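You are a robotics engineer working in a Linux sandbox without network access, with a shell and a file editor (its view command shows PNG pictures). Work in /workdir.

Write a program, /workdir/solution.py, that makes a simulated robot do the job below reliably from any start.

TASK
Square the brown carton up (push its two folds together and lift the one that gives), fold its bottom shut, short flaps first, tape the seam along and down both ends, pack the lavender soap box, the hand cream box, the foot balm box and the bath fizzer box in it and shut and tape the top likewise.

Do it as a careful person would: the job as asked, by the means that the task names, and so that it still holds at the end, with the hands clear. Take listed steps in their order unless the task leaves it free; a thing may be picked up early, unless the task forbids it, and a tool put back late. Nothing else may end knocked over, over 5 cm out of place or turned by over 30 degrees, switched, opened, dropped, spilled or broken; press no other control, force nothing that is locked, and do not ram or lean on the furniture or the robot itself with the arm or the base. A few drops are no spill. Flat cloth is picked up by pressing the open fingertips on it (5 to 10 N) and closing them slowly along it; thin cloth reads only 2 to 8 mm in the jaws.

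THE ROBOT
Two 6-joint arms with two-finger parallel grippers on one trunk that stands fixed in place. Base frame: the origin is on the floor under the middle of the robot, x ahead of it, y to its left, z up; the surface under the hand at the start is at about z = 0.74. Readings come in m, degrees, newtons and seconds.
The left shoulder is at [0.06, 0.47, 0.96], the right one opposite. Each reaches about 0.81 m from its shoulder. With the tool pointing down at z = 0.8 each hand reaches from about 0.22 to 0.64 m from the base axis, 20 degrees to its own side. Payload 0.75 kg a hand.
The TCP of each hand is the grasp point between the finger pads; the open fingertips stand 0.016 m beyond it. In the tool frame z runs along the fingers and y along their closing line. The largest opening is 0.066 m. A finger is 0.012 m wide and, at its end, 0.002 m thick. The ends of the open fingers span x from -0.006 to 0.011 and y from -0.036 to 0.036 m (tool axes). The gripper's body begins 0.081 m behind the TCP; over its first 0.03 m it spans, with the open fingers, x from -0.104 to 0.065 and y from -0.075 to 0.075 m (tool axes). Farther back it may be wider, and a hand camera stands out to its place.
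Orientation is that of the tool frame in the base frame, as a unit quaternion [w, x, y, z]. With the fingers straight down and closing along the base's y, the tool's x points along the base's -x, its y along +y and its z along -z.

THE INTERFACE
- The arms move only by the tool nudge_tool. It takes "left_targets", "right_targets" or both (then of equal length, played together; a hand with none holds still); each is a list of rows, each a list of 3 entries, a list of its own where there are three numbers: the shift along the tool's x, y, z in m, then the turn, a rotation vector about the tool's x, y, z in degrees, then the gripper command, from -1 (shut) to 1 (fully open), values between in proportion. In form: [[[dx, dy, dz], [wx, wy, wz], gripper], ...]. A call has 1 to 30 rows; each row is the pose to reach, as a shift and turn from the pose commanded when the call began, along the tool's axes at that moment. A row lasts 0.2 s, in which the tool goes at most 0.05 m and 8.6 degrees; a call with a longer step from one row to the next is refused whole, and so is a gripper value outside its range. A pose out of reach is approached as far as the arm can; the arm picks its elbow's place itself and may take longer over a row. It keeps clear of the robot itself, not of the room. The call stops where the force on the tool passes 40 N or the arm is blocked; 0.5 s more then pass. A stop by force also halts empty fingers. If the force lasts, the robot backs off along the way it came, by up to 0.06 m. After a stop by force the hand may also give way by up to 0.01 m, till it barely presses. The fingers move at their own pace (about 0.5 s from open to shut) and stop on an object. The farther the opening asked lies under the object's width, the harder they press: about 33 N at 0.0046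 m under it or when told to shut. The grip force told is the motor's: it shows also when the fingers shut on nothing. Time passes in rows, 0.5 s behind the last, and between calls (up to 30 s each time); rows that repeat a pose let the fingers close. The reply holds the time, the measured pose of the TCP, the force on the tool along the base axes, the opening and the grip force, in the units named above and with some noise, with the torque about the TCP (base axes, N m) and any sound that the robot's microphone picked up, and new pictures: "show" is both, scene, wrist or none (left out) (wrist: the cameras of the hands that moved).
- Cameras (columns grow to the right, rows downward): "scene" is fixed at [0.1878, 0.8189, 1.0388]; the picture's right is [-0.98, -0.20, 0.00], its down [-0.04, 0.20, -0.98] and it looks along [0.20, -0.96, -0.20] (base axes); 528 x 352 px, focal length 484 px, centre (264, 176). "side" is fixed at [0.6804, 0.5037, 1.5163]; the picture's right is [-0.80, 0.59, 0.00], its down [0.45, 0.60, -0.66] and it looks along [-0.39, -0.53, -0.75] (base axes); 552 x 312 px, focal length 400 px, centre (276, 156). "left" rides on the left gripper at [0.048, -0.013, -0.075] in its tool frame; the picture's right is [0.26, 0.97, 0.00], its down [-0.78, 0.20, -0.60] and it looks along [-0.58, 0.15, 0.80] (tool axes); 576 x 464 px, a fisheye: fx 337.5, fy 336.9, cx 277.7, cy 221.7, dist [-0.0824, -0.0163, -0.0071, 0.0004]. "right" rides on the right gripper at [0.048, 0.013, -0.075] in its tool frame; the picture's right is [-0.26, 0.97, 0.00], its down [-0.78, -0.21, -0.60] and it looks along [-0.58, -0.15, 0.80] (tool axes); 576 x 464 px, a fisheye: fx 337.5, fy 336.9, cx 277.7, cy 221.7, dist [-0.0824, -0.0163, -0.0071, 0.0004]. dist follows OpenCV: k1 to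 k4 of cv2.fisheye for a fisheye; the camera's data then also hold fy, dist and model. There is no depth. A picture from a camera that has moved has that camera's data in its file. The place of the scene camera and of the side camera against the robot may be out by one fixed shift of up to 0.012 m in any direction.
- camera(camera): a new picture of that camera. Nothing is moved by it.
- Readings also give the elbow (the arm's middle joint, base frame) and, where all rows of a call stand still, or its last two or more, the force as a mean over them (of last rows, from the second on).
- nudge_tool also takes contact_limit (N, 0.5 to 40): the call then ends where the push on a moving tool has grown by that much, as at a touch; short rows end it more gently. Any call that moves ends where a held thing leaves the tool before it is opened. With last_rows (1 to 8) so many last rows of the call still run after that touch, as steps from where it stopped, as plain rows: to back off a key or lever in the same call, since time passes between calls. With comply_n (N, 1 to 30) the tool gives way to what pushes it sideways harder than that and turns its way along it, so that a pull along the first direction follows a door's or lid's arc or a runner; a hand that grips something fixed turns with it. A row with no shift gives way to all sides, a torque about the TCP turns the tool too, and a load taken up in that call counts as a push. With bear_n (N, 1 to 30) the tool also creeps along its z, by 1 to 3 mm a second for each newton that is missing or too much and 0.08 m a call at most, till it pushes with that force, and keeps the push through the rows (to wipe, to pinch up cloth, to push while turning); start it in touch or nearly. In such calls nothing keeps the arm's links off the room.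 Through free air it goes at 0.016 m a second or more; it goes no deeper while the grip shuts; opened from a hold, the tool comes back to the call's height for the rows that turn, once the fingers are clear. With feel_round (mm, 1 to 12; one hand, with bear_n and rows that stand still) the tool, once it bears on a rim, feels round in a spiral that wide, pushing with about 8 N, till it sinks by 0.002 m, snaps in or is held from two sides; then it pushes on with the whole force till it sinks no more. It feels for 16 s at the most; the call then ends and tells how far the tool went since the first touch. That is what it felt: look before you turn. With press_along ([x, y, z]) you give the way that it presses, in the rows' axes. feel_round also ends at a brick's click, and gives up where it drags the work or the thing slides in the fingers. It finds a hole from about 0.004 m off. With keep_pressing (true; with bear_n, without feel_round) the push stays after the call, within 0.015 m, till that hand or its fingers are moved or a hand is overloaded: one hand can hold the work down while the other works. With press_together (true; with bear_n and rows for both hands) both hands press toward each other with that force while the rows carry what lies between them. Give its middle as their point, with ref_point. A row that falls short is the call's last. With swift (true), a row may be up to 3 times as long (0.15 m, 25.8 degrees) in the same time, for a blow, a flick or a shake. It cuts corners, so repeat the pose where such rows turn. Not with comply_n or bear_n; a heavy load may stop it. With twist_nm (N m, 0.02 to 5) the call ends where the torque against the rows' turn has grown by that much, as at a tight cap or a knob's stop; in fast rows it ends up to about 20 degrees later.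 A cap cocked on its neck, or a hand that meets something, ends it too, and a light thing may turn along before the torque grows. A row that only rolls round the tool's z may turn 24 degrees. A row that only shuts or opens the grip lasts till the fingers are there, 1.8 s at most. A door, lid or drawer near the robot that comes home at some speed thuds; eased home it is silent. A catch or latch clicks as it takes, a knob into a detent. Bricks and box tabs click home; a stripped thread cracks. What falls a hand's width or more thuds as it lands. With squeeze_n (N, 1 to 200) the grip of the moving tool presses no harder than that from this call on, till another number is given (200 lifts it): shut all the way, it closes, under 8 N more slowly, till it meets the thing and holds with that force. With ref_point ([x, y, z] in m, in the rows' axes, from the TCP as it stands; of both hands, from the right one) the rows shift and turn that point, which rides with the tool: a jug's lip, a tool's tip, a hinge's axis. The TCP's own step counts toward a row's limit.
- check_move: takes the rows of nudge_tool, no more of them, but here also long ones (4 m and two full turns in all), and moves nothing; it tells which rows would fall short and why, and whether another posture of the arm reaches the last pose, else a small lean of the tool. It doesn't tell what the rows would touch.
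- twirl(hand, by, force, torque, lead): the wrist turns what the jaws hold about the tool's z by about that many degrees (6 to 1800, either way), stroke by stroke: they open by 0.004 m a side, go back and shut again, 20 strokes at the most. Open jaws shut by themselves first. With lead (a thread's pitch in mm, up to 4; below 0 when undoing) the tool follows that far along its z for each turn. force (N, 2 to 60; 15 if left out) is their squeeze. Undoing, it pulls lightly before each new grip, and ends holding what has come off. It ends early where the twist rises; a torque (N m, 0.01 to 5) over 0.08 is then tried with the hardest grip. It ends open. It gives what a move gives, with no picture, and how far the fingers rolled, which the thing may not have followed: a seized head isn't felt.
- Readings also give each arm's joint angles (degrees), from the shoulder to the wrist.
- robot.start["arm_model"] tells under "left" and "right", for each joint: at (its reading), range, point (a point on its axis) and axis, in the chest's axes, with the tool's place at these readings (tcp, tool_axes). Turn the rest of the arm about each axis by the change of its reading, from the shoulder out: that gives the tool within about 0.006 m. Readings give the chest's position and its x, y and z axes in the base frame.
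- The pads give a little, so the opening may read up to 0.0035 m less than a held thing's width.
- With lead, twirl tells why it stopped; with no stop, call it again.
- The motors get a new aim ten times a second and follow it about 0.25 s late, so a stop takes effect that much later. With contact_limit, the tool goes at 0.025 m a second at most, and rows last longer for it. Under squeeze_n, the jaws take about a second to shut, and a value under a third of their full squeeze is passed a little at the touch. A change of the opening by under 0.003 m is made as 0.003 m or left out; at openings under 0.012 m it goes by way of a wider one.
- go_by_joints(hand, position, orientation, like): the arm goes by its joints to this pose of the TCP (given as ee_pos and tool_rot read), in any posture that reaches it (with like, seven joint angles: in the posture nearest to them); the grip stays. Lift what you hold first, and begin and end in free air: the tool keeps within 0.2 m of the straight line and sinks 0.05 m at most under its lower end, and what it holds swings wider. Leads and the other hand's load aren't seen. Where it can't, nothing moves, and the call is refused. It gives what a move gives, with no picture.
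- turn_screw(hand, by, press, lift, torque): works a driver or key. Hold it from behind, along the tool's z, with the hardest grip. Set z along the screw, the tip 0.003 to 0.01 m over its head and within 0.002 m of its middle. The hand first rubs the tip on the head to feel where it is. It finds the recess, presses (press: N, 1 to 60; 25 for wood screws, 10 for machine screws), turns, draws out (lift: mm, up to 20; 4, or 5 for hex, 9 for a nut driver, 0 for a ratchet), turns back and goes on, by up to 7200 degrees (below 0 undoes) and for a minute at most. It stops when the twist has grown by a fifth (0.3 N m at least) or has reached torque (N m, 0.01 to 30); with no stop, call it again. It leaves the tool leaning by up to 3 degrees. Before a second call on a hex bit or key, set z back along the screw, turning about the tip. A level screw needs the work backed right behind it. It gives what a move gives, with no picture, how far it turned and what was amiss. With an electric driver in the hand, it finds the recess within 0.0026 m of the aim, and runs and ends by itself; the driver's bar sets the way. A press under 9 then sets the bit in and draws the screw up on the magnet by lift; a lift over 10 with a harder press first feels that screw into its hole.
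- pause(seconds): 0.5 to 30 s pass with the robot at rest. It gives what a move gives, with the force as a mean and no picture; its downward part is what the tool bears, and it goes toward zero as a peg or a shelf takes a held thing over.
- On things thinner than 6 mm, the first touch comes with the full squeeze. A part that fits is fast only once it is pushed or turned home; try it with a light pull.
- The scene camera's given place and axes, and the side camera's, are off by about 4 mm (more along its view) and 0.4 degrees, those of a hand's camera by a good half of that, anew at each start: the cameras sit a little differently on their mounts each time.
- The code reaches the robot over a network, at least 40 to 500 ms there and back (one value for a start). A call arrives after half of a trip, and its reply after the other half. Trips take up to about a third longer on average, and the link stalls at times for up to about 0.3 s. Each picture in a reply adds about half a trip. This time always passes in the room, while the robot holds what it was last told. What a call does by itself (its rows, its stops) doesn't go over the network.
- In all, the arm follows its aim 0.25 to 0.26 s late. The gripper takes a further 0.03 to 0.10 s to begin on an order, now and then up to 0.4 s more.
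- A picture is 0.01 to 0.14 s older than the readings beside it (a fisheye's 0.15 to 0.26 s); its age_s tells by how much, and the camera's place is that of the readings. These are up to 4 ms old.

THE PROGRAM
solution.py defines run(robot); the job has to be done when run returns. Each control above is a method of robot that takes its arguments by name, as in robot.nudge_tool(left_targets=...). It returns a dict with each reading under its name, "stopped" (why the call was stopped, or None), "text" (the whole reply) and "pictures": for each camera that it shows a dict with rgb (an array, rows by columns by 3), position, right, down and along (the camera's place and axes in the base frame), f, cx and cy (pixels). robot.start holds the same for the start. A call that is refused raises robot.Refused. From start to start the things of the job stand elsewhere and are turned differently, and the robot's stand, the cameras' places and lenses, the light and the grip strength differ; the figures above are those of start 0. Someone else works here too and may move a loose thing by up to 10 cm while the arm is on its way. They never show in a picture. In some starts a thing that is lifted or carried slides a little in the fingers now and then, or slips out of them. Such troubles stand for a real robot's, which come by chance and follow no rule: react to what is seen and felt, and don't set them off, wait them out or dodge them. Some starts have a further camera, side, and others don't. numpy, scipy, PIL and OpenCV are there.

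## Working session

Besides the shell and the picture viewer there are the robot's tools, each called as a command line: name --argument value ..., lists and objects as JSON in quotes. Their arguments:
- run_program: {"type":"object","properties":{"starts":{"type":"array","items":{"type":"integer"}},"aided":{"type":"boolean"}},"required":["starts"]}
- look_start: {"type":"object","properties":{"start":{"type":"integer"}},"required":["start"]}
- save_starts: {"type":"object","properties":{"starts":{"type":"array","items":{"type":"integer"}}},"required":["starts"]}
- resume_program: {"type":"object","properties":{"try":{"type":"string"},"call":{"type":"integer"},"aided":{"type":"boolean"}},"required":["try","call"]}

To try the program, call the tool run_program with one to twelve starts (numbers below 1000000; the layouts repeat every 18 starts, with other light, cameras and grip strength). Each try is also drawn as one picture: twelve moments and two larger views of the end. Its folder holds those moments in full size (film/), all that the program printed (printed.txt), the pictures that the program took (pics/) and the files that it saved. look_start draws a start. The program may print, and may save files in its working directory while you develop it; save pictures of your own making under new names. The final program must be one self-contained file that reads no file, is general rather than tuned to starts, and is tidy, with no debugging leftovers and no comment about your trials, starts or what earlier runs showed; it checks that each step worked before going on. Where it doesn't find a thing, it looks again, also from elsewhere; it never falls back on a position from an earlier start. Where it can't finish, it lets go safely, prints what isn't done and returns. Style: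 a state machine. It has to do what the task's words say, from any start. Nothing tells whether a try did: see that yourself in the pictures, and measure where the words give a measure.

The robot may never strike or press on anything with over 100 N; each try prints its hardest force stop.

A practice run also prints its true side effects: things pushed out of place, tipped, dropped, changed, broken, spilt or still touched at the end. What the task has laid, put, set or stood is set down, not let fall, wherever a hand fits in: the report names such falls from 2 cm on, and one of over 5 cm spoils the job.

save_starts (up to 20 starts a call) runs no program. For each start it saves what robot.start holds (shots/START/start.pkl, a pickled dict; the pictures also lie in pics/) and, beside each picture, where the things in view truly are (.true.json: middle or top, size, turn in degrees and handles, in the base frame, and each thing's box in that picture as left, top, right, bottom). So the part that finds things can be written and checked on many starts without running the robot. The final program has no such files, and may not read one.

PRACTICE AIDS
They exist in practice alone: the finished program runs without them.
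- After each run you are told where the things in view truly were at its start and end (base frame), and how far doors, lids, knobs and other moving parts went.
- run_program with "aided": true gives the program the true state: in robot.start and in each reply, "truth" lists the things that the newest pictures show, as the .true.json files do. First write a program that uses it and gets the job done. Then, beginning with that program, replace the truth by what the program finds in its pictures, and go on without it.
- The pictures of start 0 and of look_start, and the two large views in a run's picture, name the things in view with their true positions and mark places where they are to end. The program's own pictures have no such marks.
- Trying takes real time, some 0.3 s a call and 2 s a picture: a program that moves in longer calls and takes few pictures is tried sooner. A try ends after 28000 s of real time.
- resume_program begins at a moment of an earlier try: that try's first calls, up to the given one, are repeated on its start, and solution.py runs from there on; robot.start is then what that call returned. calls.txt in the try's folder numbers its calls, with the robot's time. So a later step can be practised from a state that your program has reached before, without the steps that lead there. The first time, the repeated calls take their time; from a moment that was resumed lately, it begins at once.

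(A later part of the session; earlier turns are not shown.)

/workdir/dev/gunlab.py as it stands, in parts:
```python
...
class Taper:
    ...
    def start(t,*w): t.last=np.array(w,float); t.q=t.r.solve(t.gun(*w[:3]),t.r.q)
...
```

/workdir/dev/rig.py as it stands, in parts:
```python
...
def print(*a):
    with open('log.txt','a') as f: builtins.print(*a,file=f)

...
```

```bash
cd /workdir; d=$(ls -d runs/* | tail -1); echo $d; tr -s ' ' < $d/log.txt | cut -c1-200 | head -30
```

```text
runs/110_start50
resumed bend_long_flaps 273
>> bend long flaps
 fit#289 [ 0.416 -0.132 0.911] yaw 166.2 skew 1.9 [ 4. 111. -1. 94.] share 0.73 n 317 moved [ 1. -2.]
 fit#316 [ 0.416 -0.132 0.911] yaw 166.4 skew 2.3 [24. 98. 19. 94.] share 0.85 n 433 moved [-1. 0.]
 cpu 18.9
 box#319 [ 0.415 -0.132 0.861] yaw -14.3 up [-0.003 0.002 -1. ] rms 1.3 bbf=19 btf=1 bw=92 fbf=22 ftf=0 lbf=91 ltf=0 lw=87 rbf=102 rw=87
 est centre [ 0.416 -0.132 0.861] yaw 166.4 skew 2.2 [24. 94. 19. 94.]
SNAP fold_long_flaps call 320 t 692.5
>> fold long flaps
 cpu 0.3
 box#332 [ 0.418 -0.139 0.861] yaw -14.2 up [ 0.001 -0.003 -1. ] rms 1.3 bbf=90 btf=-1 bw=92 fbf=90 lbf=93 ltf=0 lw=87 rbf=102 rtf=0 rw=87
 est centre [ 0.416 -0.132 0.861] yaw 166.4 skew 2.2 [90. 94. 90. 94.]
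SNAP fetch_gun call 333 t 718.8
```

```bash
cd /workdir && cat dev/cfg.py && ls src && wc -l src/*.py && cat tmp/build.sh && ls runs | tail -15 && du -sh snaps runs
```

```text
from lab import *
VERBOSE=True
UNTIL=['fetch_gun','draw_back']
EACH='run'
def true_rim(J):
    t=J.robot.truth; W=[np.array(t['brown carton'+w]['centre']) for w in ('',' back wall',' left wall',' right wall')]
    yaw=bearing(W[3]-W[2]); yaw+=180*(abs(wrap(yaw-J.carton.rim.yaw))>90)
    return Pose(np.mean(W,0)+(0,0,.0505),rot_z(yaw))
def gun_truth(J):
    t=J.robot.truth.get('tape gun')
    if 'tape gun' not in J.robot.fresh: return ''
    g=J.right.pose@(J.stroke.hold if getattr(J,"stroke",None) else GUN_HOLD).inv(); d=unit(np.array(t['centre'])-t['handles'][0]); m=g.R@unit(vec(.093,.018,0))
    w=np.cross(m,d); R=Rotation.from_rotvec(w).as_matrix()@g.R; U=true_rim(J)
    roller=U.inv()@(t['centre']+R@(ROLLER-(0,0,.029)))
    return 'TRUE %s rot %s th %.1f'%(np.round(1e3*roller),np.round(np.degrees(g.R.T@w)[1:],1),-np.degrees(np.arcsin((U.R.T@d)[1])))
def tape_pics(J):
    U=J.carton.rim
    for k,(hand,pts) in enumerate((('right',block_points((-.105,-.03,-.05),(-.06,.03,0))),('right',block_points((.06,-.03,-.05),(.105,.03,0))))):
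        arm=J.arms[hand]; J.grip(hand,OPEN,2); P=viewing_postures(J.space(hand),U@pts,(.16,.3),150,.9)
        sg=-1 if k==0 else 1
        q=max(P,key=lambda q:sg*unit(U.inv()@(arm.place(q)@arm.lens.mount.p)-(sg*.1,0,0))[0]); J.travel(hand,q); v=J.look(hand)
        grid=np.stack(np.meshgrid(np.arange(-.08,.08,.0005),np.arange(-.07,.21,.0005)),-1); y,s=grid[...,0],grid[...,1]
        G=np.stack([sg*np.where(s<0,.1035,.1035-s),y,np.where(s<0,s+.0035,.0035)],-1)
        im=v.sample(v.rgb,U@G).transpose(1,0,2).copy(); im[:8,::20]=(0,0,255); im[:16,140]=(255,0,0)
        Image.fromarray(np.clip(255*(im/255.)**.75,0,255).astype(np.uint8)).save('t_%03d_%s.png'%(J.robot.n,'far' if k==0 else 'near'))
def hook(J,G):
    def after(r,t,*a,**k):
        pic(J,'scene')
        log('#%d'%J.robot.n,np.round(t.aim*(1e3,1e3,1e3,1,1,1,1,1)).astype(int),'err',np.round(1e3*t.error()).astype(int),'w %.1f'%(1e3*t.arm.width),'G%.0f'%t.arm.reply['right_gripper_force'],'F',np.round(t.rim.R.T@t.arm.force).astype(int),gun_truth(J))
    G['wrap_method'](Stroke,'follow',after)
    G['wrap_method'](Job,'return_gun',lambda *a:(J.park('left'),tape_pics(J)))
    import sol
    mh=sol.measure_hold
    def mh2(v,t):
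        r=mh(v,t); Image.fromarray(v.rgb).save('h_%03d.png'%J.robot.n); log('   hold',r and round(min(np.arange(-.005,.025,.0004),key=lambda h:gun_hold(h).gap(r)[1])*1e3,1),'w %.1f'%(1e3*J.right.width)); return r
    sol.measure_hold=mh2
    sure=sol.is_sure
    def logged(place,score,expected,within):
        r=sure(place,score,expected,within)
        log('   match %.2f'%score,'gap %.0f'%(1e3*place.gap(expected)[0]) if place is not None and expected is not None else '',bool(r)); return r
    sol.is_sure=logged
10_geometry.py
20_motion.py
25_space.py
30_camera.py
40_flat.py
45_table.py
50_views.py
60_carton.py
61_touches.py
62_boxes.py
65_gun.py
70_bench.py
80_job.py
   187 src/10_geometry.py
   266 src/20_motion.py
   169 src/25_space.py
   237 src/30_camera.py
    99 src/40_flat.py
    42 src/45_table.py
    93 src/50_views.py
   143 src/60_carton.py
   190 src/61_touches.py
   117 src/62_boxes.py
   342 src/65_gun.py
   452 src/70_bench.py
   554 src/80_job.py
  2891 total
#!/bin/bash
cd /workdir; cat src/*.py > dev/sol.py
105_start44
106_start44
107_start37
107_start41
107_start44
107_start45
107_start47
107_start48
107_start49
107_start50
107_start51
107_start52
108_start50
109_start50
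110_start50
14G	snaps
3.1G	runs
```

```bash
cd /workdir && sed -i "s/^UNTIL=.*/UNTIL=[]/" dev/cfg.py && cat > tmp/lint.py <<'EOF'
import ast,re,collections,sys
src=open('/workdir/dev/sol.py').read(); L=src.split('\n')
print('lines',len(L),'max len',max(map(len,L)))
print('over120',[(i+1,len(l)) for i,l in enumerate(L) if len(l)>120])
print('trailing',[i+1 for i,l in enumerate(L) if l!=l.rstrip()])
T=ast.parse(src)
use=collections.Counter()
for n in ast.walk(T):
    if isinstance(n,ast.Name) and isinstance(n.ctx,ast.Load): use[n.id]+=1
    if isinstance(n,ast.Attribute) and isinstance(n.ctx,ast.Load): use[n.attr]+=1
    if isinstance(n,ast.Constant) and isinstance(n.value,str): use[n.value]+=1
for n in ast.walk(T):
    if isinstance(n,(ast.FunctionDef,ast.ClassDef)) and not use[n.name] and not n.name.startswith('__'): print('unused def',n.name,n.lineno)
    if isinstance(n,(ast.Import,ast.ImportFrom)):
        for a in n.names:
            if not use[(a.asname or a.name).split('.')[0]]: print('unused import',a.name)
    if isinstance(n,ast.Attribute) and isinstance(n.ctx,ast.Store) and not use[n.attr]: print('unused attr',n.attr,n.lineno)
for n in T.body:
    if isinstance(n,ast.Assign):
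        for t in n.targets:
            for m in ast.walk(t):
                if isinstance(m,ast.Name) and not use[m.id]: print('unused global',m.id,m.lineno)
import builtins
glob={m.id for n in T.body if isinstance(n,ast.Assign) for t in n.targets for m in ast.walk(t) if isinstance(m,ast.Name)}|{n.name for n in T.body if isinstance(n,(ast.FunctionDef,ast.ClassDef))}|{(a.asname or a.name).split('.')[0] for n in T.body if isinstance(n,(ast.Import,ast.ImportFrom)) for a in n.names}|set(dir(builtins))
def funcs(T):
    for n in T.body:
        if isinstance(n,ast.FunctionDef): yield n
        if isinstance(n,ast.ClassDef):
            for m in n.body:
                if isinstance(m,ast.FunctionDef): yield m
for f in funcs(T):
    st={m.id for m in ast.walk(f) if isinstance(m,ast.Name) and isinstance(m.ctx,ast.Store)}
    args={a.arg for m in ast.walk(f) if isinstance(m,ast.arguments) for a in m.args+m.kwonlyargs+([m.vararg] if m.vararg else [])+([m.kwarg] if m.kwarg else [])}
    inner={m.name for m in ast.walk(f) if isinstance(m,(ast.FunctionDef,ast.ExceptHandler)) and m.name}
    ld={m.id for m in ast.walk(f) if isinstance(m,ast.Name) and isinstance(m.ctx,ast.Load)}
    for x in (st|args)-ld-{'_','self'}: print('unused local',f.name,x)
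    for x in ld-st-args-glob-inner: print('UNDEFINED',f.name,x)
    if not ast.get_docstring(f) and f.end_lineno-f.lineno>10: print('no doc',f.name,f.lineno)
EOF
python3 tmp/lint.py; grep -n -i -E "debug|trial|start [0-9]|run [0-9]|earlier run|TODO|XXX" dev/sol.py; grep -n "print(" dev/sol.py; grep -c "#" dev/sol.py
```

```text
lines 2892 max len 145
over120 [(169, 121), (263, 121), (356, 127), (360, 124), (408, 126), (435, 128), (574, 128), (578, 139), (599, 123), (629, 122), (685, 125), (769, 121), (817, 126), (818, 130), (844, 134), (900, 121), (1130, 134), (1138, 142), (1142, 123), (1162, 127), (1164, 128), (1180, 121), (1182, 136), (1186, 121), (1189, 138), (1196, 138), (1209, 137), (1300, 121), (1306, 131), (1381, 129), (1408, 134), (1419, 132), (1466, 125), (1474, 123), (1494, 121), (1505, 122), (1511, 126), (1529, 125), (1543, 128), (1570, 122), (1578, 133), (1588, 123), (1599, 129), (1604, 131), (1609, 131), (1612, 136), (1623, 141), (1629, 128), (1635, 132), (1644, 126), (1681, 125), (1686, 122), (1702, 131), (1731, 135), (1737, 128), (1755, 123), (1838, 129), (1914, 122), (1936, 130), (1939, 126), (1980, 125), (2040, 128), (2051, 123), (2093, 130), (2103, 127), (2153, 138), (2161, 125), (2168, 122), (2173, 126), (2180, 136), (2213, 129), (2228, 122), (2229, 123), (2253, 129), (2257, 122), (2316, 131), (2319, 125), (2327, 133), (2387, 121), (2403, 128), (2419, 141), (2438, 124), (2443, 128), (2452, 125), (2457, 125), (2458, 138), (2482, 136), (2483, 136), (2484, 124), (2485, 128), (2498, 129), (2512, 145), (2524, 134), (2537, 134), (2559, 140), (2568, 126), (2589, 129), (2591, 131), (2596, 139), (2603, 128), (2604, 134), (2675, 123), (2685, 125), (2780, 125), (2781, 143), (2884, 138)]
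trailing [2435]
unused import minimize
unused global GUN_HANDLE 1551
no doc __init__ 204
unused local is_mat b
no doc __init__ 969
1196:            trials = [Carton(carton.rim, carton.depth, np.where(np.arange(4) == k, angle, carton.angles)) for angle in range(-90, 91, 30)]
1197:            fits = [trial.fit(views) for trial in [carton] + trials]
2359:        print(state.replace("_", " "))
2364:            print("  failed:", trouble)
2884:        print("Not done:", "; ".join(f"packing the {part}" if part in BOXES else part for part in self.to_do) or "taking the hands clear")
38
```

```bash
cd /workdir && cat src/80_job.py
```

```text
# ----------------------------------------------------------------- the job

SQUARING_PLACE, CREASING_PLACE = on_table(0.39, -0.05, -90), on_table(0.38, -0.1, 110)
BOTTOM_PLACE, TOP_PLACE = on_table(0.395, -0.08, 167), on_table(0.385, -0.11, 158)
SQUARING, BOTTOM, TOP = "squaring the carton", "shutting and taping the bottom", "shutting and taping the top"
GUN_BACK, TRAY_BACK = "putting the tape gun back", "putting the tray back"
MOST_FAILURES, MOST_VISITS = 3, 12


class Job(Workbench):
    """The state machine. Each state is a method that returns the name of the next one, or raises Trouble."""

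    def __init__(self, robot):
        super().__init__(robot)
        self.stroke = self.creased = None
        self.to_do = [SQUARING, BOTTOM, *BOXES, TOP, GUN_BACK, TRAY_BACK]
        self.visits, self.failures = Counter(), Counter()

    def step(self, state):
        print(state.replace("_", " "))
        self.visits[state] += 1
        try:
            following = getattr(self, state)()
        except Exception as trouble:
            print("  failed:", trouble)
            self.failures[state] += 1
            following = "draw_back"
        return "give_up" if self.failures[state] > MOST_FAILURES or self.visits[following] > MOST_VISITS else following

    def done(self, part):
        self.to_do = [other for other in self.to_do if other != part]

    def survey(self):
        """Look over the table from high up and find the flat carton and the tray roughly."""
        self.views, self.sightings = [], []
        self.left.gains = self.right.gains = None
        aside = (0, 0.05, -0.025)[(self.visits["survey"] - 1) % 3]
        for x, *ys, tilt in ((0.28, 0.16, -0.2, -20), (0.255, 0.11, -0.2, -38), (0.28, 0.44, -0.48, -20)):
            self.move(*[Pose((x, y + aside, 1.08), aim(0, tilt)) for y in ys], speed=0.2)
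            self.views += [self.look(hand) for hand in HANDS]
        (self.flat, flat_score), (self.tray, tray_score) = (max(map(spot, self.views), key=lambda found: found[1])
                                                            for spot in (spot_flat, spot_tray))
        expect(min(flat_score, tray_score) > 0.25, "the flat carton or the tray does not show")
        self.table = Table(self.views, [self.flat @ corners_of(*FLAT_BLOCK), self.tray @ TRAY_SHAPE])
        return "calibrate"

    def calibrate(self):
        """Learn how far the motors' readings are out: the right arm's from the flat carton, the left's from the tray."""
        expect(self.sight("right", "flat", 9) > 4, "the right camera cannot make out the flat carton")
        expect(self.sight("left", "tray", 9) > 4, "the left camera cannot make out the tray")
        self.learn()
        return "take_stock"

    def take_stock(self):
        """Find the tape gun and the boxes, and map the free part of the table."""
        self.find_gun([view for view in self.views if view.hand == "right"])
        self.table = Table(self.views, [self.flat @ corners_of(*FLAT_BLOCK), self.tray @ TRAY_SHAPE]
                           + [self.gun @ corners_of(*part) for part in GUN_PARTS])
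        self.find_boxes([view for view in self.views if view.hand == "left"][-5:], list(BOXES))
        self.tray_home = self.tray_home or self.tray
        return "clear_tray"

    def packing_place(self):
        """The best place to pack in: well on the table, and as far from the left shoulder as that hand reaches down into it."""
        x = max(0.32, self.table.outline[:, 0, 0].min() + 0.055)
        return on_table(x, SHOULDER["left"][1] - np.sqrt(0.54 ** 2 - (x - SHOULDER["left"][0]) ** 2), 188)

    def picking_ease(self, boxes, rim):
        """How well boxes at these places can be picked up beside the carton with its long flaps spread."""
        blocks, ease = Carton(rim, ON_BOTTOM, (-75, 0, -75, 0)).blocks(), 1
        for name, place in boxes.items():
            ease = ease and min(ease, max(self.ease(plan, "carton", "tray", *BOXES, besides=blocks)
                                          for plan in picking_plans(place, BOXES[name])))
        return ease

    def clear_tray(self):
        """Slide the tray to the left, out of the carton's way."""
        def room(tray):
            boxes = {name: tray @ self.tray.inv() @ place for name, place in self.boxes.items()}
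            value = min(self.clearance(tray @ block_points(*TRAY_BLOCK), "tray", *BOXES) / 0.02, (self.table.depth([tray.p]) - 0.055) / 0.03,
                        (self.table.depth([place.p for place in boxes.values()]) + 0.015) / 0.02)
            return value > 0 and min(value, self.picking_ease(boxes, standing(self.packing_place(), ON_BOTTOM)))

        x, y = self.tray.p[:2]
        goals = [on_table(a, b, self.tray.yaw) for b in np.arange(0.34, y + 0.04, -0.015)
                 for a in sorted(np.arange(0.34, 0.52, 0.02), key=lambda a: abs(a - np.clip(x, 0.38, 0.44)))]
        goal = easiest(goals, room)
        if goal:
            self.forget("tray")
            self.slide_tray(goal)
            self.find_tray_and_boxes()
        return "align_flat"

    def squaring_ease(self, flat):
        opened = Carton(flat @ lying(0), ON_FLAPS)
        room = min(self.clearance(flat @ block_points(*FLAT_BLOCK), "carton") / 0.015, 
                   self.table.depth(flat @ [(NEAR_FOLD, 0, 0), (FAR_FOLD, 0, 0)]) / 0.01 - 7)
        ease = room > 0 and min(room, self.ease(squaring_plan(flat) + straightening_plan(flat, 40), "carton"))
        plans = pinching_plans(opened, ["right"], [0], swinging_up(opened, CREASING_PLACE @ Pose(R=rot_z(180))), SWING_BEND)
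        return ease and min(ease, max((self.ease(plan, "carton") for plan in plans), default=0))

    def align_flat(self):
        """Drag the flat carton to where both hands can work on its folds."""
        places = [moved(SQUARING_PLACE, x, y, yaw) for x in np.arange(-0.09, 0.12, 0.015) for y in np.arange(-0.135, 0.1, 0.015)
                  for yaw in (0, -10, 10, -20, 20)]
        goal = easiest(by_distance(places, SQUARING_PLACE), self.squaring_ease)
        expect(goal, "there is no room to square the carton")
        if self.squaring_ease(self.flat) < 0.5 * self.squaring_ease(goal):
            way = slide_way(self.flat, goal, lambda place: self.clearance(place @ block_points(*FLAT_BLOCK), "carton"))
            expect(way, "there is no way to drag the flat carton")
            spots = {"left": [(-0.03, 0, FLAT_TOP), (-0.07, -0.04, FLAT_TOP - 0.003)], "right": [(0.17, 0, FLAT_TOP)]}
            axes = {hand: [aim(SIDE[hand] * heading, tilt, roll)
                           for tilt, heading, roll in product((25, 12, 35), (70, 40, 90), (180, 90, -90))] for hand in HANDS}
            self.forget("flat")
            if self.slide([self.flat] + way, {hand: product(spots[hand], axes[hand]) for hand in HANDS}, 9, "carton"):
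                self.flat = goal
            else:
                way = [Pose(place.p + (place.R - self.flat.R) @ FLAT_MIDDLE, self.flat.R) for place in [self.flat] + way[:9]]
                expect(self.slide(way, {"right": product([FLAT_MIDDLE], axes["right"])}, 11, "carton"), "the flat carton is out of reach")
                self.flat = way[-1]
        return "sight_flat"

    def sight_flat(self):
        """Let both cameras see the flat carton, which also ties the two arms' errors together."""
        self.park("left")
        found = [self.sight(hand, "flat", 3) for hand in HANDS[::-1]]
        expect(found[0], "the flat carton does not show")
        self.learn()
        return "open_flat" if found[1] and self.squaring_ease(self.flat) > 0 else "align_flat"

    def open_flat(self):
        """Push the two folds together and lift the far one, which gives."""
        flat, force = self.flat, 6 + 4 * self.visits["open_flat"]
        self.take_up(squaring_plan(flat), (SHUT, OPEN))
        self.move(backstop(flat, -0.109, 0.02), poke(flat, 0.248, 0.02), speed=0.06)
        self.settle(*HANDS)
        self.move(backstop(flat, -0.109, 0.0025, 0, 4), poke(flat, 0.248, 0.007, 0, 7), speed=0.025)
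        beside = self.eased("left", flat, 10)
        touches = backstop(beside, -0.09, 0.0025, 10, 4), poke(flat, 0.248, 0.007, 3, 7)
        self.move(*touches, speed=0.02)
        near, far = ((flat.inv() @ (self.arms[hand].pose @ touch.point))[0] for hand, touch in zip(HANDS, touches))
        expect(abs(far - near - 0.337) < 0.012, "the fingers are not on both folds")
        self.move(backstop(beside, near, 0.0025, max(0.7 * force, 10), 5), poke(flat, far - 0.001, 0.025, force, 1), speed=0.03, hold=1)
        self.move(backstop(beside, near, 0.0025, force / 2, 4), [lift_fold(flat, near, a, force) for a in (25, 45, 65, 90)], speed=0.04)
        self.move(backstop(beside, near, 0.0025, 0, 3), [lift_fold(flat, near, a, 2) for a in (75, 60, 45, 33)], speed=0.06)
        self.move(backstop(flat, near - 0.04, 0.05), lift_fold(flat, near, 33, 0).shifted(flat.R @ (0.03, 0, 0.05)), speed=0.08)
        self.carton = half_open(flat @ Pose((near - NEAR_FOLD, 0, 0)))
        self.find_carton(skew=12)
        return "straighten"

    def straighten(self):
        """Bend the walls well past square, so that they spring back to it."""
        flat, first = self.carton.rim @ lying(self.carton.skew).inv(), min(88 - self.carton.skew, 80)
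        self.take_up(straightening_plan(flat, first), (SHUT, OPEN))
        self.move(backstop(flat, -0.112, 0.004), straddle(flat, NEAR_FOLD, first, back=0.024), speed=0.05)
        beside = self.eased("left", flat, 3)
        self.move(backstop(beside, NEAR_FOLD, 0.0025, 2, 4), speed=0.025)
        stages = [(angle, 7, 3) for angle in np.linspace(first + 6, 85, 4)] + [(94, 8, 5)]
        self.move(backstop(beside, NEAR_FOLD, 0.0025, 5, 4), [straddle(flat, NEAR_FOLD, *stage) for stage in stages], speed=0.06)
        flat = flat.shifted(0, 0, self.right.miss(straddle(flat, NEAR_FOLD, 94))[2])
        self.move(right=straddle(flat, NEAR_FOLD, 94, 7, 18), speed=0.03)
        self.move([backstop(flat, x, z) for x, z in ((-0.12, 0.02), (-0.16, 0.09), (-0.2, 0.16))], speed=0.12)
        angle = 94
        for stages in (((100, 5, 18), (112, 3, 16)),) + (((124, 1, 12), (136, 1, 12)),) * 3:
            flat = flat.shifted(self.right.miss(straddle(flat, NEAR_FOLD, angle)) * (1, 1, 0))
            self.move(right=[straddle(flat, NEAR_FOLD, max(a, angle), *forces) for a, *forces in stages], speed=0.05)
            height = (flat.inv() @ (self.right.pose @ UPPER_FINGER))[2] - 2 * BOARD
            angle = max(180 - np.degrees(np.arcsin(min(1, height / WIDTH))), 104)
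            if angle > 132:
                break
        self.wait(4)
        flat = flat.shifted(self.right.miss(straddle(flat, NEAR_FOLD, angle)) * (1, 1, 0))
        self.move(right=[straddle(flat, NEAR_FOLD, a, 0, 2) for a in (125, 112, 100, 88)] + [straddle(flat, NEAR_FOLD, 86, up=0.06)], speed=0.05)
        self.carton = Carton(on_table(*flat.p[:2], flat.yaw) @ lying(0), ON_FLAPS)
        self.find_carton(10, [self.carton.skewed(skew) for skew in (25, 50)])
        expect(abs(self.carton.skew) < 9, "the carton is not square yet")
        return "stand_up"

    def stand_up(self):
        """Swing the lying carton up by a flap, bottom upward."""
        carton = self.carton
        self.done(SQUARING)
        for yaw, y, x in product((-70, -90), (-0.1, -0.14, -0.06, -0.19), (0.38, 0.35, 0.42)):
            rims = swinging_up(carton, on_table(x, y, yaw))
            if (self.carton_room(rims[-1]) > 0.5 and all(self.clearance(carton.at(rim).points(), "carton") > 0.01 for rim in rims[2:])
                    and self.pinch(["right"], [0], rims, SWING_BEND)):
                self.find_carton()
                return "fold_short_flaps"
        raise Trouble("the lying carton is out of reach")

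    def turning_ease(self, carton):
        shut = Carton(carton.rim, carton.depth, [90] * 4)
        swept = np.vstack([shut.at(flipped(shut, angle, 0.02)).points() for angle in (45, 90, 135)])
        room = self.clearance(swept, "carton") / 0.015
        return room > 0 and min(room, self.ease(flipping_plan(shut), "carton"))

    def closing_ease(self, carton):
        """For the bottom: long flaps, tape and turning over. For the top, where it cannot be moved in between: all flaps and tape."""
        plan = folding_plan(carton.rim, carton.outermost()) + taping_plan(carton.rim)
        if carton.depth == ON_BOTTOM:
            return self.ease(creasing_plan(carton) + plan, "carton")
        ease = self.ease(plan, "carton")
        return ease and min(ease, self.turning_ease(carton))

    def fold_short_flaps(self):
        """Fold both short flaps in and crease them, so that they stay down."""
        if self.carton.depth == ON_FLAPS:
            self.place_carton(lambda carton: self.ease(creasing_plan(carton), "carton"), CREASING_PLACE)
        else:
            self.place_carton(self.closing_ease, TOP_PLACE)
        carton = self.carton
        self.take_up(creasing_plan(carton), (0.054, 0.054))
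        self.work(crease, carton, (0, 0.055, 0.054, 0.015), speed=0.06)
        self.settle(*HANDS, within=0.003)
        self.work(crease, carton, *[(angle, radius, 0.054, 0, force) for angle, radius, force in (
            (0, 0.055, 0), (20, 0.052, 2), (45, 0.048, 3), (70, 0.044, 5), (90, 0.04, 6), (110, 0.038, 6))], speed=0.05)
        for angle, opening in ((130, 0.036), (145, 0.028), (155, 0.022)):
            self.work(crease, carton, (angle, 0.036, opening, 0, 7), opening=opening, speed=0.02, hold=2, squeeze_n=15)
        self.wait(5)
        self.work(crease, carton, (130, 0.036, 0.054), (90, 0.04, 0.054), (50, 0.05, 0.054, 0.02), opening=0.054, speed=0.06, squeeze_n=200)
        self.rise(*HANDS, height=0.045)
        self.carton.angles[1::2] = 90
        self.find_carton()
        expect(self.carton.rim.gap(carton.rim)[0] < 0.035, "the carton has slid away from under the fingers")
        self.creased = carton.depth
        return "bend_long_flaps"

    def bend_long_flaps(self):
        """Break in the creases of upright long flaps one at a time; pushed against each other, only the weaker would give."""
        if self.carton.depth == ON_FLAPS:
            self.place_carton(self.closing_ease, BOTTOM_PLACE)
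        bent = False
        for k in (0, 2):
            if abs(self.carton.angles[k]) < 12 and self.lead_flap(bending_plans(self.carton, k)):
                self.carton.angles[k], bent = 25, True
        if bent:
            views = self.find_carton()
            self.carton = self.carton.sort_flaps(views)
            expect(min(self.carton.angles[::2]) > 10, "a long flap springs back upright")
        return "fold_long_flaps"

    def fold_long_flaps(self):
        """Fold both long flaps over and leave the left hand holding them down."""
        if self.carton.depth == ON_FLAPS:
            self.place_carton(self.closing_ease, BOTTOM_PLACE)
        rim, first = self.carton.rim, self.carton.outermost()
        self.take_up(folding_plan(rim, first), (OPEN, SHUT))
        self.work(fold, rim, (first, 0.055, 0.015), speed=0.06)
        self.settle(*HANDS, within=0.003)
        self.work(fold, rim, *[(angle, np.interp(angle, (35, 90), (0.055, 0.043)), 0, np.interp(angle, (-60, 35, 90), (0, 4, 8)))
                               for angle in np.linspace(first + 10, 90, 8)], speed=0.05)
        expect(all(self.arms[hand].miss(fold(rim, hand, 90, 0.043))[2] < 0.012 for hand in HANDS), "the long flaps do not go down")
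        self.move([hold_seam(rim, *stage) for stage in ((0, 7, 7), (42, 7, 7), (42, 0, 15))], turn=20, hold=1)
        self.left.holds, self.left.source = "flaps", hold_seam(rim, 42, 0, 15)
        expect(self.left.miss(self.left.source)[2] > -0.016, "the left hand is not on the flaps")
        self.carton.angles[::2] = 90
        self.move(right=[fold(rim, "right", 90, 0.04, 0.01), fold(rim, "right", 90, 0.04, 0.06).shifted(rim.R @ (0, 0.04, 0))], speed=0.06)
        return "fetch_gun"

    def fetch_gun(self):
        """Measure the carton under the left hand and take the tape gun."""
        self.find_carton()
        rim = self.carton.rim
        expect(np.abs(rim.inv() @ self.left.source.at - hold_seam(Pose(), 42, 0, 0).at).max() < 0.025, "the carton has shifted")
        expect(best_track(self.left, [hold_down(rim, 0.06), hold_down(rim, 0)], -0.9), "the carton stands too far from the left hand")
        self.take_gun()
        return "tape" if self.right.has_grip() and measure_hold(self.look("right"), self.right.pose) else "retake_gun"

    def retake_gun(self):
        """The gun has slipped in the fingers or out of them: take it afresh."""
        self.empty_hand("right")
        self.restore_gun()
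        return "fetch_gun"

    def tape(self):
        """Lead the gun up the far wall and along the seam."""
        rim = self.carton.rim
        self.move(self.left.source, speed=0.05)
        self.go("right", taping_plan(rim)[0][2])
        hold = measure_hold(self.look("right"), self.right.pose)
        if not hold:
            return "retake_gun"
        stroke = self.stroke = Stroke(self, rim, hold, (-0.15, 0, -0.02, 9, 0, 0))
        stroke.climb(0.003)
        stroke.run((-0.094, -0.004, 0.032, TOP_LEAN, 0, 0))
        stroke.correct(0.003)
        x = -0.087 + stroke.trail()
        stroke.run((x - 0.006, -0.004, 0.032, TOP_LEAN, 0, 0), (x, -0.004, SEAM, TOP_LEAN, 2, -6))
        stroke.roll(-0.005, x + 0.024, -0.036, -0.01)
        self.rise("left", height=0.075)
        self.move([hold_down(rim, 0.06), hold_down(rim, 0, 3), hold_down(rim, 0, 16)], speed=0.06, hold=1)
        stroke.roll(-0.008, 0.026, 0.06)
        stroke.expect_whole("the seam")
        return "tape_end"

    def tape_end(self):
        """Lead the gun over the near edge, down that wall, and tip it back, which cuts the tape."""
        stroke = self.stroke
        height = stroke.station[2]
        stroke.run((0.09, -0.008, height, TOP_LEAN, 1, -7), (0.094, -0.008, height + 0.018, 8, 0, 0))
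        stroke.lean_over((0.094, -0.01, height + 0.022, EDGE_LEAN, 0, 0))
        stroke.correct()
        stroke.feel_top()
        if stroke.hears("snap"):
            stroke.lay("the near edge", (0.07, -0.01, SEAM, EDGE_LEAN, 0, -5))
        stroke.feel_edge(-0.01, self.carton.skew)
        stroke.descend(-0.008)
        stroke.cut()
        self.done(BOTTOM if self.carton.depth == ON_FLAPS else TOP)
        return "return_gun"

    def return_gun(self):
        """Put the tape gun away and let go of the carton."""
        self.end_stroke()
        self.empty_hand("right")
        self.rise("left")
        self.left.holds = None
        return "check_tape"

    def check_tape(self):
        """See that the tape lies on the seam and holds the flaps down by itself."""
        part = BOTTOM if self.carton.depth == ON_FLAPS else TOP
        for _ in range(2):
            views = self.find_carton(guesses=[Carton(self.carton.rim, self.carton.depth, (45, 90) * 2)])
            if shows_tape(views, self.carton.rim):
                return "turn_over" if part == BOTTOM else "clear_carton"
        self.to_do.append(part)
        return "bend_long_flaps"

    def end_stroke(self):
        stroke, self.stroke = self.stroke, None
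        if stroke:
            stroke.leave()

    def turn_over(self):
        """Squeeze the carton between the hands and turn it onto its taped bottom, also from where it stands on its end."""
        if self.carton.stands() and not self.turning_ease(self.carton):
            self.place_carton(self.turning_ease, BOTTOM_PLACE)
        first = 0 if self.carton.stands() else 90
        carton = Carton(flipped(self.carton, -first, 0), ON_FLAPS, [90] * 4)
        self.take_up(flipping_plan(carton, first), (SHUT, OPEN))
        self.settle(*HANDS)
        self.work(flip, carton, (first, 0), (first, 0, 0, 8), speed=0.03, hold=1)
        self.heard = ""
        for last in range(first + 45, 181, 45):
            self.work(flip, carton, *[(angle, 0.02, 0, 8) for angle in np.linspace(last - 45, last, 5)], speed=0.08, turn=25)
            if "thud" in self.heard:
                self.work(flip, carton, (last, 0.02, 0.04), speed=0.05)
                break
        else:
            self.work(flip, carton, (180, -0.002, 0, 8), speed=0.04, hold=1)
            self.work(flip, carton, (180, 0, 0.04), speed=0.05)
        self.carton, *others = carton.turnings()
        self.find_carton(guesses=others)
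        return "spread_flaps" if self.carton.depth == ON_BOTTOM else "turn_over"

    def packing_ease(self, carton):
        rim = carton.rim
        swept = np.vstack([Carton(rim, ON_BOTTOM, (angle, 0) * 2).points() for angle in (-90, -120, -150)])
        ease = max(0, self.clearance(swept, "carton") / 0.015)
        ease = ease and min(ease, self.ease(packing_plan(rim) + spreading_plan(rim), "carton"))
        return ease and min(ease, self.picking_ease(self.boxes, rim))

    def spread_flaps(self):
        """Bend the long top flaps outward, to make room for the hand."""
        self.place_carton(self.packing_ease, self.packing_place(), range(-70, 41, 10))
        rim = self.carton.rim
        self.take_up(spreading_plan(rim), (OPEN, OPEN))
        self.settle(*HANDS, within=0.003)
        self.work(spread, rim, (0, 0.05, 0.012), speed=0.04)
        self.work(spread, rim, *[(angle, 0.05, 0, min(angle / 30, 4)) for angle in range(10, 151, 20)], speed=0.05)
        self.work(spread, rim, *[(angle,) for angle in range(130, 49, -20)], speed=0.06)
        self.rise(*HANDS, height=0.08)
        self.carton.angles[::2] = -80
        self.find_carton()
        expect(max(self.carton.angles[::2]) < -60, "the long flaps stand in the way")
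        return "pick_box"

    def pick_box(self):
        """Take the next box from the tray."""
        name = next(name for name in BOXES if name in self.boxes)
        box, arm, seat = BOXES[name], self.left, box_seat(self.carton.rim, BOXES[name])
        self.park("right")
        for _ in range(3):
            plans = sorted(picking_plans(self.boxes[name], box), key=lambda plan: plan[0][2][1].gap(seat)[1])
            plan = easiest(plans, lambda plan: 3 * self.ease(plan, name, "tray"))
            if not plan:
                self.find_tray_and_boxes()
                continue
            self.go("left", plan[0][2], OPEN)
            place, score = match_top([self.look("left")], box, self.boxes[name], 0.012, range(-6, 7, 2))
            if is_sure(place, score, self.boxes[name], 0.007):
                break
            self.find_boxes([], [name])
        else:
            raise Trouble(f"the hand cannot be brought over the {name}")
        grasp = place @ self.boxes[name].inv() @ plan[0][2][1]
        self.move(grasp.shifted(0, 0, 0.03), speed=0.06, opening=box_opening(box))
        self.settle("left")
        self.move(grasp, speed=0.04)
        self.settle("left")
        self.grip("left", SHUT, 7, squeeze_n=12)
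        expect(abs(arm.width - box.size[1]) < 0.006, f"the fingers are not on the {name}")
        arm.holds, arm.load, arm.source = name, box_grasp(box).inv() @ block_points(*box_block(box)), grasp
        self.boxes[name] = place
        self.move(grasp.shifted(0, 0, 0.08), speed=0.08, hold=1)
        expect(arm.has_grip(), f"the {name} has slipped out of the fingers")
        return "set_box"

    def set_box(self):
        """Set the box in the hand down in the carton."""
        arm = self.left
        name, seat = arm.holds, box_seat(self.carton.rim, BOXES[arm.holds])
        self.go("left", [seat.shifted(0, 0, 0.12), seat])
        self.settle("left", within=0.003)
        self.move(seat.shifted(0, 0, 0.04), speed=0.06)
        self.settle("left", within=0.003)
        self.lead(seat.shifted(0, 0, -0.002), speed=0.025, hold=1, contact_limit=12)
        expect(arm.pose.p[2] < seat.p[2] + 0.018, f"the {name} does not come down to the carton's floor")
        self.grip("left", arm.width + 0.009, 3, squeeze_n=200)
        arm.holds, arm.load = None, NO_LOAD
        del self.boxes[name]
        self.done(name)
        self.rise("left", height=0.12)
        if self.boxes:
            return "pick_box"
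        self.find_carton()
        return "fold_short_flaps"

    def clear_carton(self):
        """Slide the finished carton away from where the tray belongs."""
        carton, home = self.carton, Block(self.tray_home, *TRAY_BLOCK)

        def room(rim):
            return min(self.carton_room(rim), home.distance(carton.at(rim).points()) / 0.025)

        if room(carton.rim) < 0.5:
            shifts = sorted(product(np.arange(-0.04, 0.13, 0.02), np.arange(-0.26, 0, 0.02), [0]), key=np.linalg.norm)
            goal = easiest((carton.rim.shifted(shift) for shift in shifts), room)
            expect(goal, "there is no room for the finished carton")
            grips = product([(0, 0, BOARD)], [aim(heading, 20, roll) for heading in (60, 30, 90) for roll in (180, 90, -90)])
            expect(self.slide([carton.rim.toward(goal, t) for t in (0, 0.5, 1)], {"right": grips}, 11, "carton"), "the carton is out of reach")
            self.carton = carton.at(goal)
            self.find_carton()
        return "check_gun"

    def check_gun(self):
        """See that the tape gun lies where it was taken from, and lay it there if not."""
        self.restore_gun()
        self.done(GUN_BACK)
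        return "return_tray"

    def return_tray(self):
        """Slide the tray back to where it stood."""
        for _ in range(3):
            self.find_tray(self.inspect("left", self.tray @ TRAY_SHAPE, 2))
            if self.tray.gap(self.tray_home)[0] < 0.025:
                self.done(TRAY_BACK)
                return "finish"
            self.slide_tray(Pose(self.tray_home.p, self.tray.R))
        raise Trouble("the tray is not back in its place")

    def finish(self):
        """Take the hands clear."""
        for hand in HANDS:
            self.park(hand)
        return None

    # When a step has gone wrong.

    def empty_hand(self, hand):
        """Put back what a hand holds; if it has lost that, look for it."""
        arm = self.arms[hand]
        name = arm.holds
        if arm.has_grip():
            self.put_back(hand)
            return
        arm.holds, arm.load, below = None, NO_LOAD, on_table(*arm.pose.p[:2], self.gun.yaw)
        self.grip(hand, OPEN, 2, squeeze_n=200)
        if name == "tape gun":
            self.gun = below
        elif np.all(np.abs(self.carton.rim.inv() @ below.p)[:2] < BODY[:2] - 0.02):
            del self.boxes[name]
            self.done(name)
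        else:
            self.find_boxes(self.inspect(hand, below @ TRAY_SHAPE, 3), [name])

    def draw_back(self):
        """Let go of the carton, get the hands into free air and empty them."""
        with suppress(Trouble):
            self.end_stroke()
        for hand, arm in self.arms.items():
            if arm.holds == "flaps":
                arm.holds = None
            if not arm.holds and arm.opening < 0.04 and arm.width > 0.001:
                self.grip(hand, 0.05, 3, squeeze_n=200)
            with suppress(Trouble):
                self.move(**{hand: [arm.pose, arm.pose @ Pose((0, 0, 0 if arm.holds else -0.02))]}, speed=0.06)
            with suppress(Trouble):
                self.rise(hand, height=np.clip(1.0 - arm.pose.p[2], 0.02, 0.1))
        for hand, arm in self.arms.items():
            if arm.holds:
                self.empty_hand(hand)
        return "look_again"

    def look_again(self):
        """See how the carton stands now and go on from there."""
        if self.tray_home is None:
            return "survey"
        if SQUARING in self.to_do:
            self.carton = self.carton or half_open(self.flat)
            self.forget("flat")
            self.park("left")
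            if self.sight("right", "flat", 2):
                self.carton = None
                self.learn()
                self.find_tray_and_boxes()
                return "align_flat" if self.tray.gap(self.tray_home)[0] > 0.04 else "clear_tray"
        views = self.find_carton(12 if SQUARING in self.to_do else 3, self.carton.mishaps(BOTTOM not in self.to_do))
        is_open = (BOTTOM if self.carton.depth == ON_FLAPS else TOP) in self.to_do
        if is_open and self.carton.stands():
            if self.creased == self.carton.depth:
                self.carton.angles[1::2] = 90
            self.carton = self.carton.sort_flaps(views)
        if not self.gun_is_home():
            self.restore_gun()
        carton, long_flaps = self.carton, self.carton.angles[::2]
        if carton.depth == ON_FLAPS and not is_open:
            return "turn_over"
        if not carton.stands():
            return "straighten" if abs(carton.skew) > 9 else "stand_up"
        if carton.depth == ON_BOTTOM and self.boxes:
            self.find_tray_and_boxes()
            return "pick_box" if max(long_flaps) < -60 else "spread_flaps"
        if is_open:
            return "bend_long_flaps" if self.creased == carton.depth else "fold_short_flaps"
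        return "clear_carton"

    def give_up(self):
        """Leave things as safe and tidy as can be, and tell what is not done."""
        tidying = (self.check_gun, self.return_tray) if self.tray_home else ()
        for state in (self.draw_back, *tidying, self.finish):
            with suppress(Exception):
                state()
        print("Not done:", "; ".join(f"packing the {part}" if part in BOXES else part for part in self.to_do) or "taking the hands clear")
        return None


def run(robot):
    job, state = Job(robot), "survey"
    while state:
        state = job.step(state)
```

```bash
cd /workdir && cp -r src src_before_tidy && grep -n "minimize" src/*.py; grep -n "GUN_HANDLE" src/*.py; grep -n -A4 "def is_mat" src/*.py; sed -n 1,40p src/10_geometry.py; python3 -c "import black" ; python3 -c "import yapf"; python3 -c "import autopep8"
```

```text
src/10_geometry.py:10:from scipy.optimize import least_squares, minimize
src/65_gun.py:8:GUN_WEIGHT, GUN_MIDDLE, GUN_HANDLE, HANDLE_WIDTH = 4.5, vec(0.02, 0, 0.029), vec(-0.05, -0.018, 0.029), 0.022
src/30_camera.py:92:def is_mat(r, g, b):
src/30_camera.py-93-    return np.minimum(g - r - 0.032, 0.16 - (g - r)) / 0.03
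src/30_camera.py-94-
src/30_camera.py-95-
src/30_camera.py-96-def is_surely_mat(r, g, b):
import re
from collections import Counter, namedtuple
from contextlib import suppress
from itertools import islice, product
from operator import itemgetter

import cv2
import numpy as np
from scipy.ndimage import map_coordinates
from scipy.optimize import least_squares, minimize
from scipy.spatial import cKDTree
from scipy.spatial.transform import Rotation

TABLE = 0.74
HANDS = ("left", "right")
OTHER = {"left": "right", "right": "left"}
RANDOM = np.random.default_rng(0)


class Trouble(Exception):
    """A step did not work and cannot be put right where it stands."""


def expect(condition, otherwise):
    if not condition:
        raise Trouble(otherwise)


# ---------------------------------------------------------------- geometry

def vec(*values):
    return np.array(values, float)


def unit(v):
    return v / np.linalg.norm(v, axis=-1, keepdims=True)


def wrap(angle):
    return (angle + 180) % 360 - 180Traceback (most recent call last):
  File "<string>", line 1, in <module>
    import black
ModuleNotFoundError: No module named 'black'
Traceback (most recent call last):
  File "<string>", line 1, in <module>
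    import yapf
ModuleNotFoundError: No module named 'yapf'
Traceback (most recent call last):
  File "<string>", line 1, in <module>
    import autopep8
ModuleNotFoundError: No module named 'autopep8'
```

```bash
cd /workdir && sed -i 's/import least_squares, minimize/import least_squares/' src/10_geometry.py && sed -i 's/^GUN_WEIGHT, GUN_MIDDLE, GUN_HANDLE, HANDLE_WIDTH = .*/GUN_WEIGHT, GUN_MIDDLE, HANDLE_WIDTH = 4.5, vec(0.02, 0, 0.029), 0.022/' src/65_gun.py && sed -i 's/[ \t]*$//' src/*.py && sed -i 's/trials = \[Carton/variants = [Carton/; s/\[trial.fit(views) for trial in \[carton\] + trials\]/[variant.fit(views) for variant in [carton] + variants]/' src/60_carton.py && grep -n "trials\|variants" src/*.py; grep -n "GUN_HANDLE\|minimize" dev/*.py | grep -v "^dev/sol" | head
cat > tmp/wrap.py <<'EOF'
import tokenize,io,glob,ast,sys
LIM=120
def wrap_once(src):
    L=src.split('\n'); toks=list(tokenize.generate_tokens(io.StringIO(src).readline))
    stack=[]; c={}
    for i,t in enumerate(toks):
        r,col=t.start
        if stack and i and toks[i-1].end[0]==r and len(L[r-1])>LIM and t.type not in (tokenize.NL,tokenize.NEWLINE,tokenize.COMMENT):
            p=toks[i-1]; pri=None
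            if t.string=='for': pri=0
            elif p.string==',' and p.type==tokenize.OP: pri=1
            elif t.string in('if','else','and','or'): pri=.5
            elif t.string in('+','-','&','|') and t.type==tokenize.OP and p.end[1]<col and toks[i+1].start[1]>t.end[1]: pri=2
            elif t.string in('@','*','/','<','>') and t.type==tokenize.OP and p.end[1]<col and toks[i+1].start[1]>t.end[1]: pri=5
            if pri is not None and not stack[-1][2]:
                ind=stack[-1][1]+1; head=L[r-1][:col].rstrip(); tail=' '*ind+L[r-1][col:]
                if len(head)<=LIM and len(tail)<=LIM:
                    body=len(tail.strip())
                    c.setdefault(r,[]).append((len(stack)*4+pri+(2 if body<14 else 0)-len(head)/200,head,tail,ind-col))
        if t.type==tokenize.NAME and stack and t.string in('for','lambda'): stack[-1][2]=True
        if stack and t.string in('in',':'): stack[-1][2]=False
        if t.type==tokenize.OP and t.string in '([{': stack.append([r,col,False])
        if t.type==tokenize.OP and t.string in ')]}': stack.pop()
    for r in sorted(c,reverse=True):
        _,h,t,_=min(c[r]); L[r-1:r]=[h,t]
    return '\n'.join(L)
for f in sorted(glob.glob('/workdir/src/*.py')):
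    s=open(f).read(); n=wrap_once(s); assert ast.dump(ast.parse(s))==ast.dump(ast.parse(n)); open(f,'w').write(n)
    for i,l in enumerate(n.split('\n')):
        if len(l)>LIM: print(f[13:],i+1,l)
EOF
cp -r src /tmp/src_prewrap; python3 tmp/wrap.py
```

```text
src/60_carton.py:103:            variants = [Carton(carton.rim, carton.depth, np.where(np.arange(4) == k, angle, carton.angles)) for angle in range(-90, 91, 30)]
src/60_carton.py:104:            fits = [variant.fit(views) for variant in [carton] + variants]
20_motion.py 224         """Straight lines through poses (one, or a list) for one or both hands, in step. Returns why they stopped, or None."""
25_space.py 121     """How well postures keep off the joints' stops, a stretched elbow and a straight or whirling wrist: under 0 is too near."""
30_camera.py 149     """Where on the table convex parts, seen from above, best fit evidence laid out on a grid. Returns (place, score)."""
40_flat.py 41     """Fit the camera to the flat carton's edges. Returns its pose in the carton's frame and the edge points that fit."""
60_carton.py 72         """The carton near this one that best fits the views, the share of its outline that does, and that outline's length."""
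60_carton.py 99         """How much more card than other things lies within the carton's outline in a view, as a share of the picture."""
60_carton.py 102             cv2.fillConvexPoly(inside, cv2.convexHull(view.project(self.rim @ frame @ block_points(low, high, 0.03)).astype(np.int32)), 1)
61_touches.py 175     The right fingertips grip only while they stand nearly square to the wall, so that hand tilts no sooner than the table demands."""
62_boxes.py 70     """The place near a given one where a box's top best fits the edges and colours in the views, and a score up to 1."""
65_gun.py 27     """By the end of its handle, a gun that lies roll downward is stood on its roller, lifted, turned about and laid down.
65_gun.py 70     """Poses near a point in which the gun would rest on the table and show a red handle and a yellow roll, the likeliest first."""
65_gun.py 92     """The gun's pose, however it lies, and the share of its outline that fits, which counts less if its handle hardly shows."""
65_gun.py 146         """The tool's pose in the gun's frame, and the roller in the tool's, where the gun has drooped by so many degrees."""
65_gun.py 151         """Joint angles that put the roller in place and, near a straight wrist, give up a little of the gun's bearing."""
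65_gun.py 197         """Lean the gun far forward. The wrist passes through straight, so it goes by its joints; the arm keeps the roller in place."""
65_gun.py 222         """Whether there was this sound since it was last asked for. Tape rips as it is laid, and snaps where it is cut."""
65_gun.py 305         """Down the near wall. The gun droops as it is pressed on, so that is done bit by bit while the wrist makes up for it."""
70_bench.py 56         """Bring an arm round all obstacles into a posture. Where it works alone, an idle other arm makes way if it has to."""
70_bench.py 224         """The frame of a piece of work, raised so far that a hand pressing down in it does so with no more than this force."""
70_bench.py 274         """With a fingertip on its roll, draw the tape gun into the open; if it stands on its edge, tip it over to where there is room."""
70_bench.py 296         """Turn the tape gun over where it lies. Returns False if it does not lie flat on its roll, or if there is no room."""
70_bench.py 337         grips: for each hand, points on the thing and tool axes to choose from. Returns False if a hand cannot follow the way."""
70_bench.py 448         """Unless ease(carton) is good where it stands, bring the carton to the nearest place to the best one where it is."""
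80_job.py 50         """Learn how far the motors' readings are out: the right arm's from the flat carton, the left's from the tray."""
80_job.py 66         """The best place to pack in: well on the table, and as far from the left shoulder as that hand reaches down into it."""
80_job.py 213         """For the bottom: long flaps, tape and turning over. For the top, where it cannot be moved in between: all flaps and tape."""
80_job.py 245         """Break in the creases of upright long flaps one at a time; pushed against each other, only the weaker would give."""
80_job.py 357         """Squeeze the carton between the hands and turn it onto its taped bottom, also from where it stands on its end."""
```

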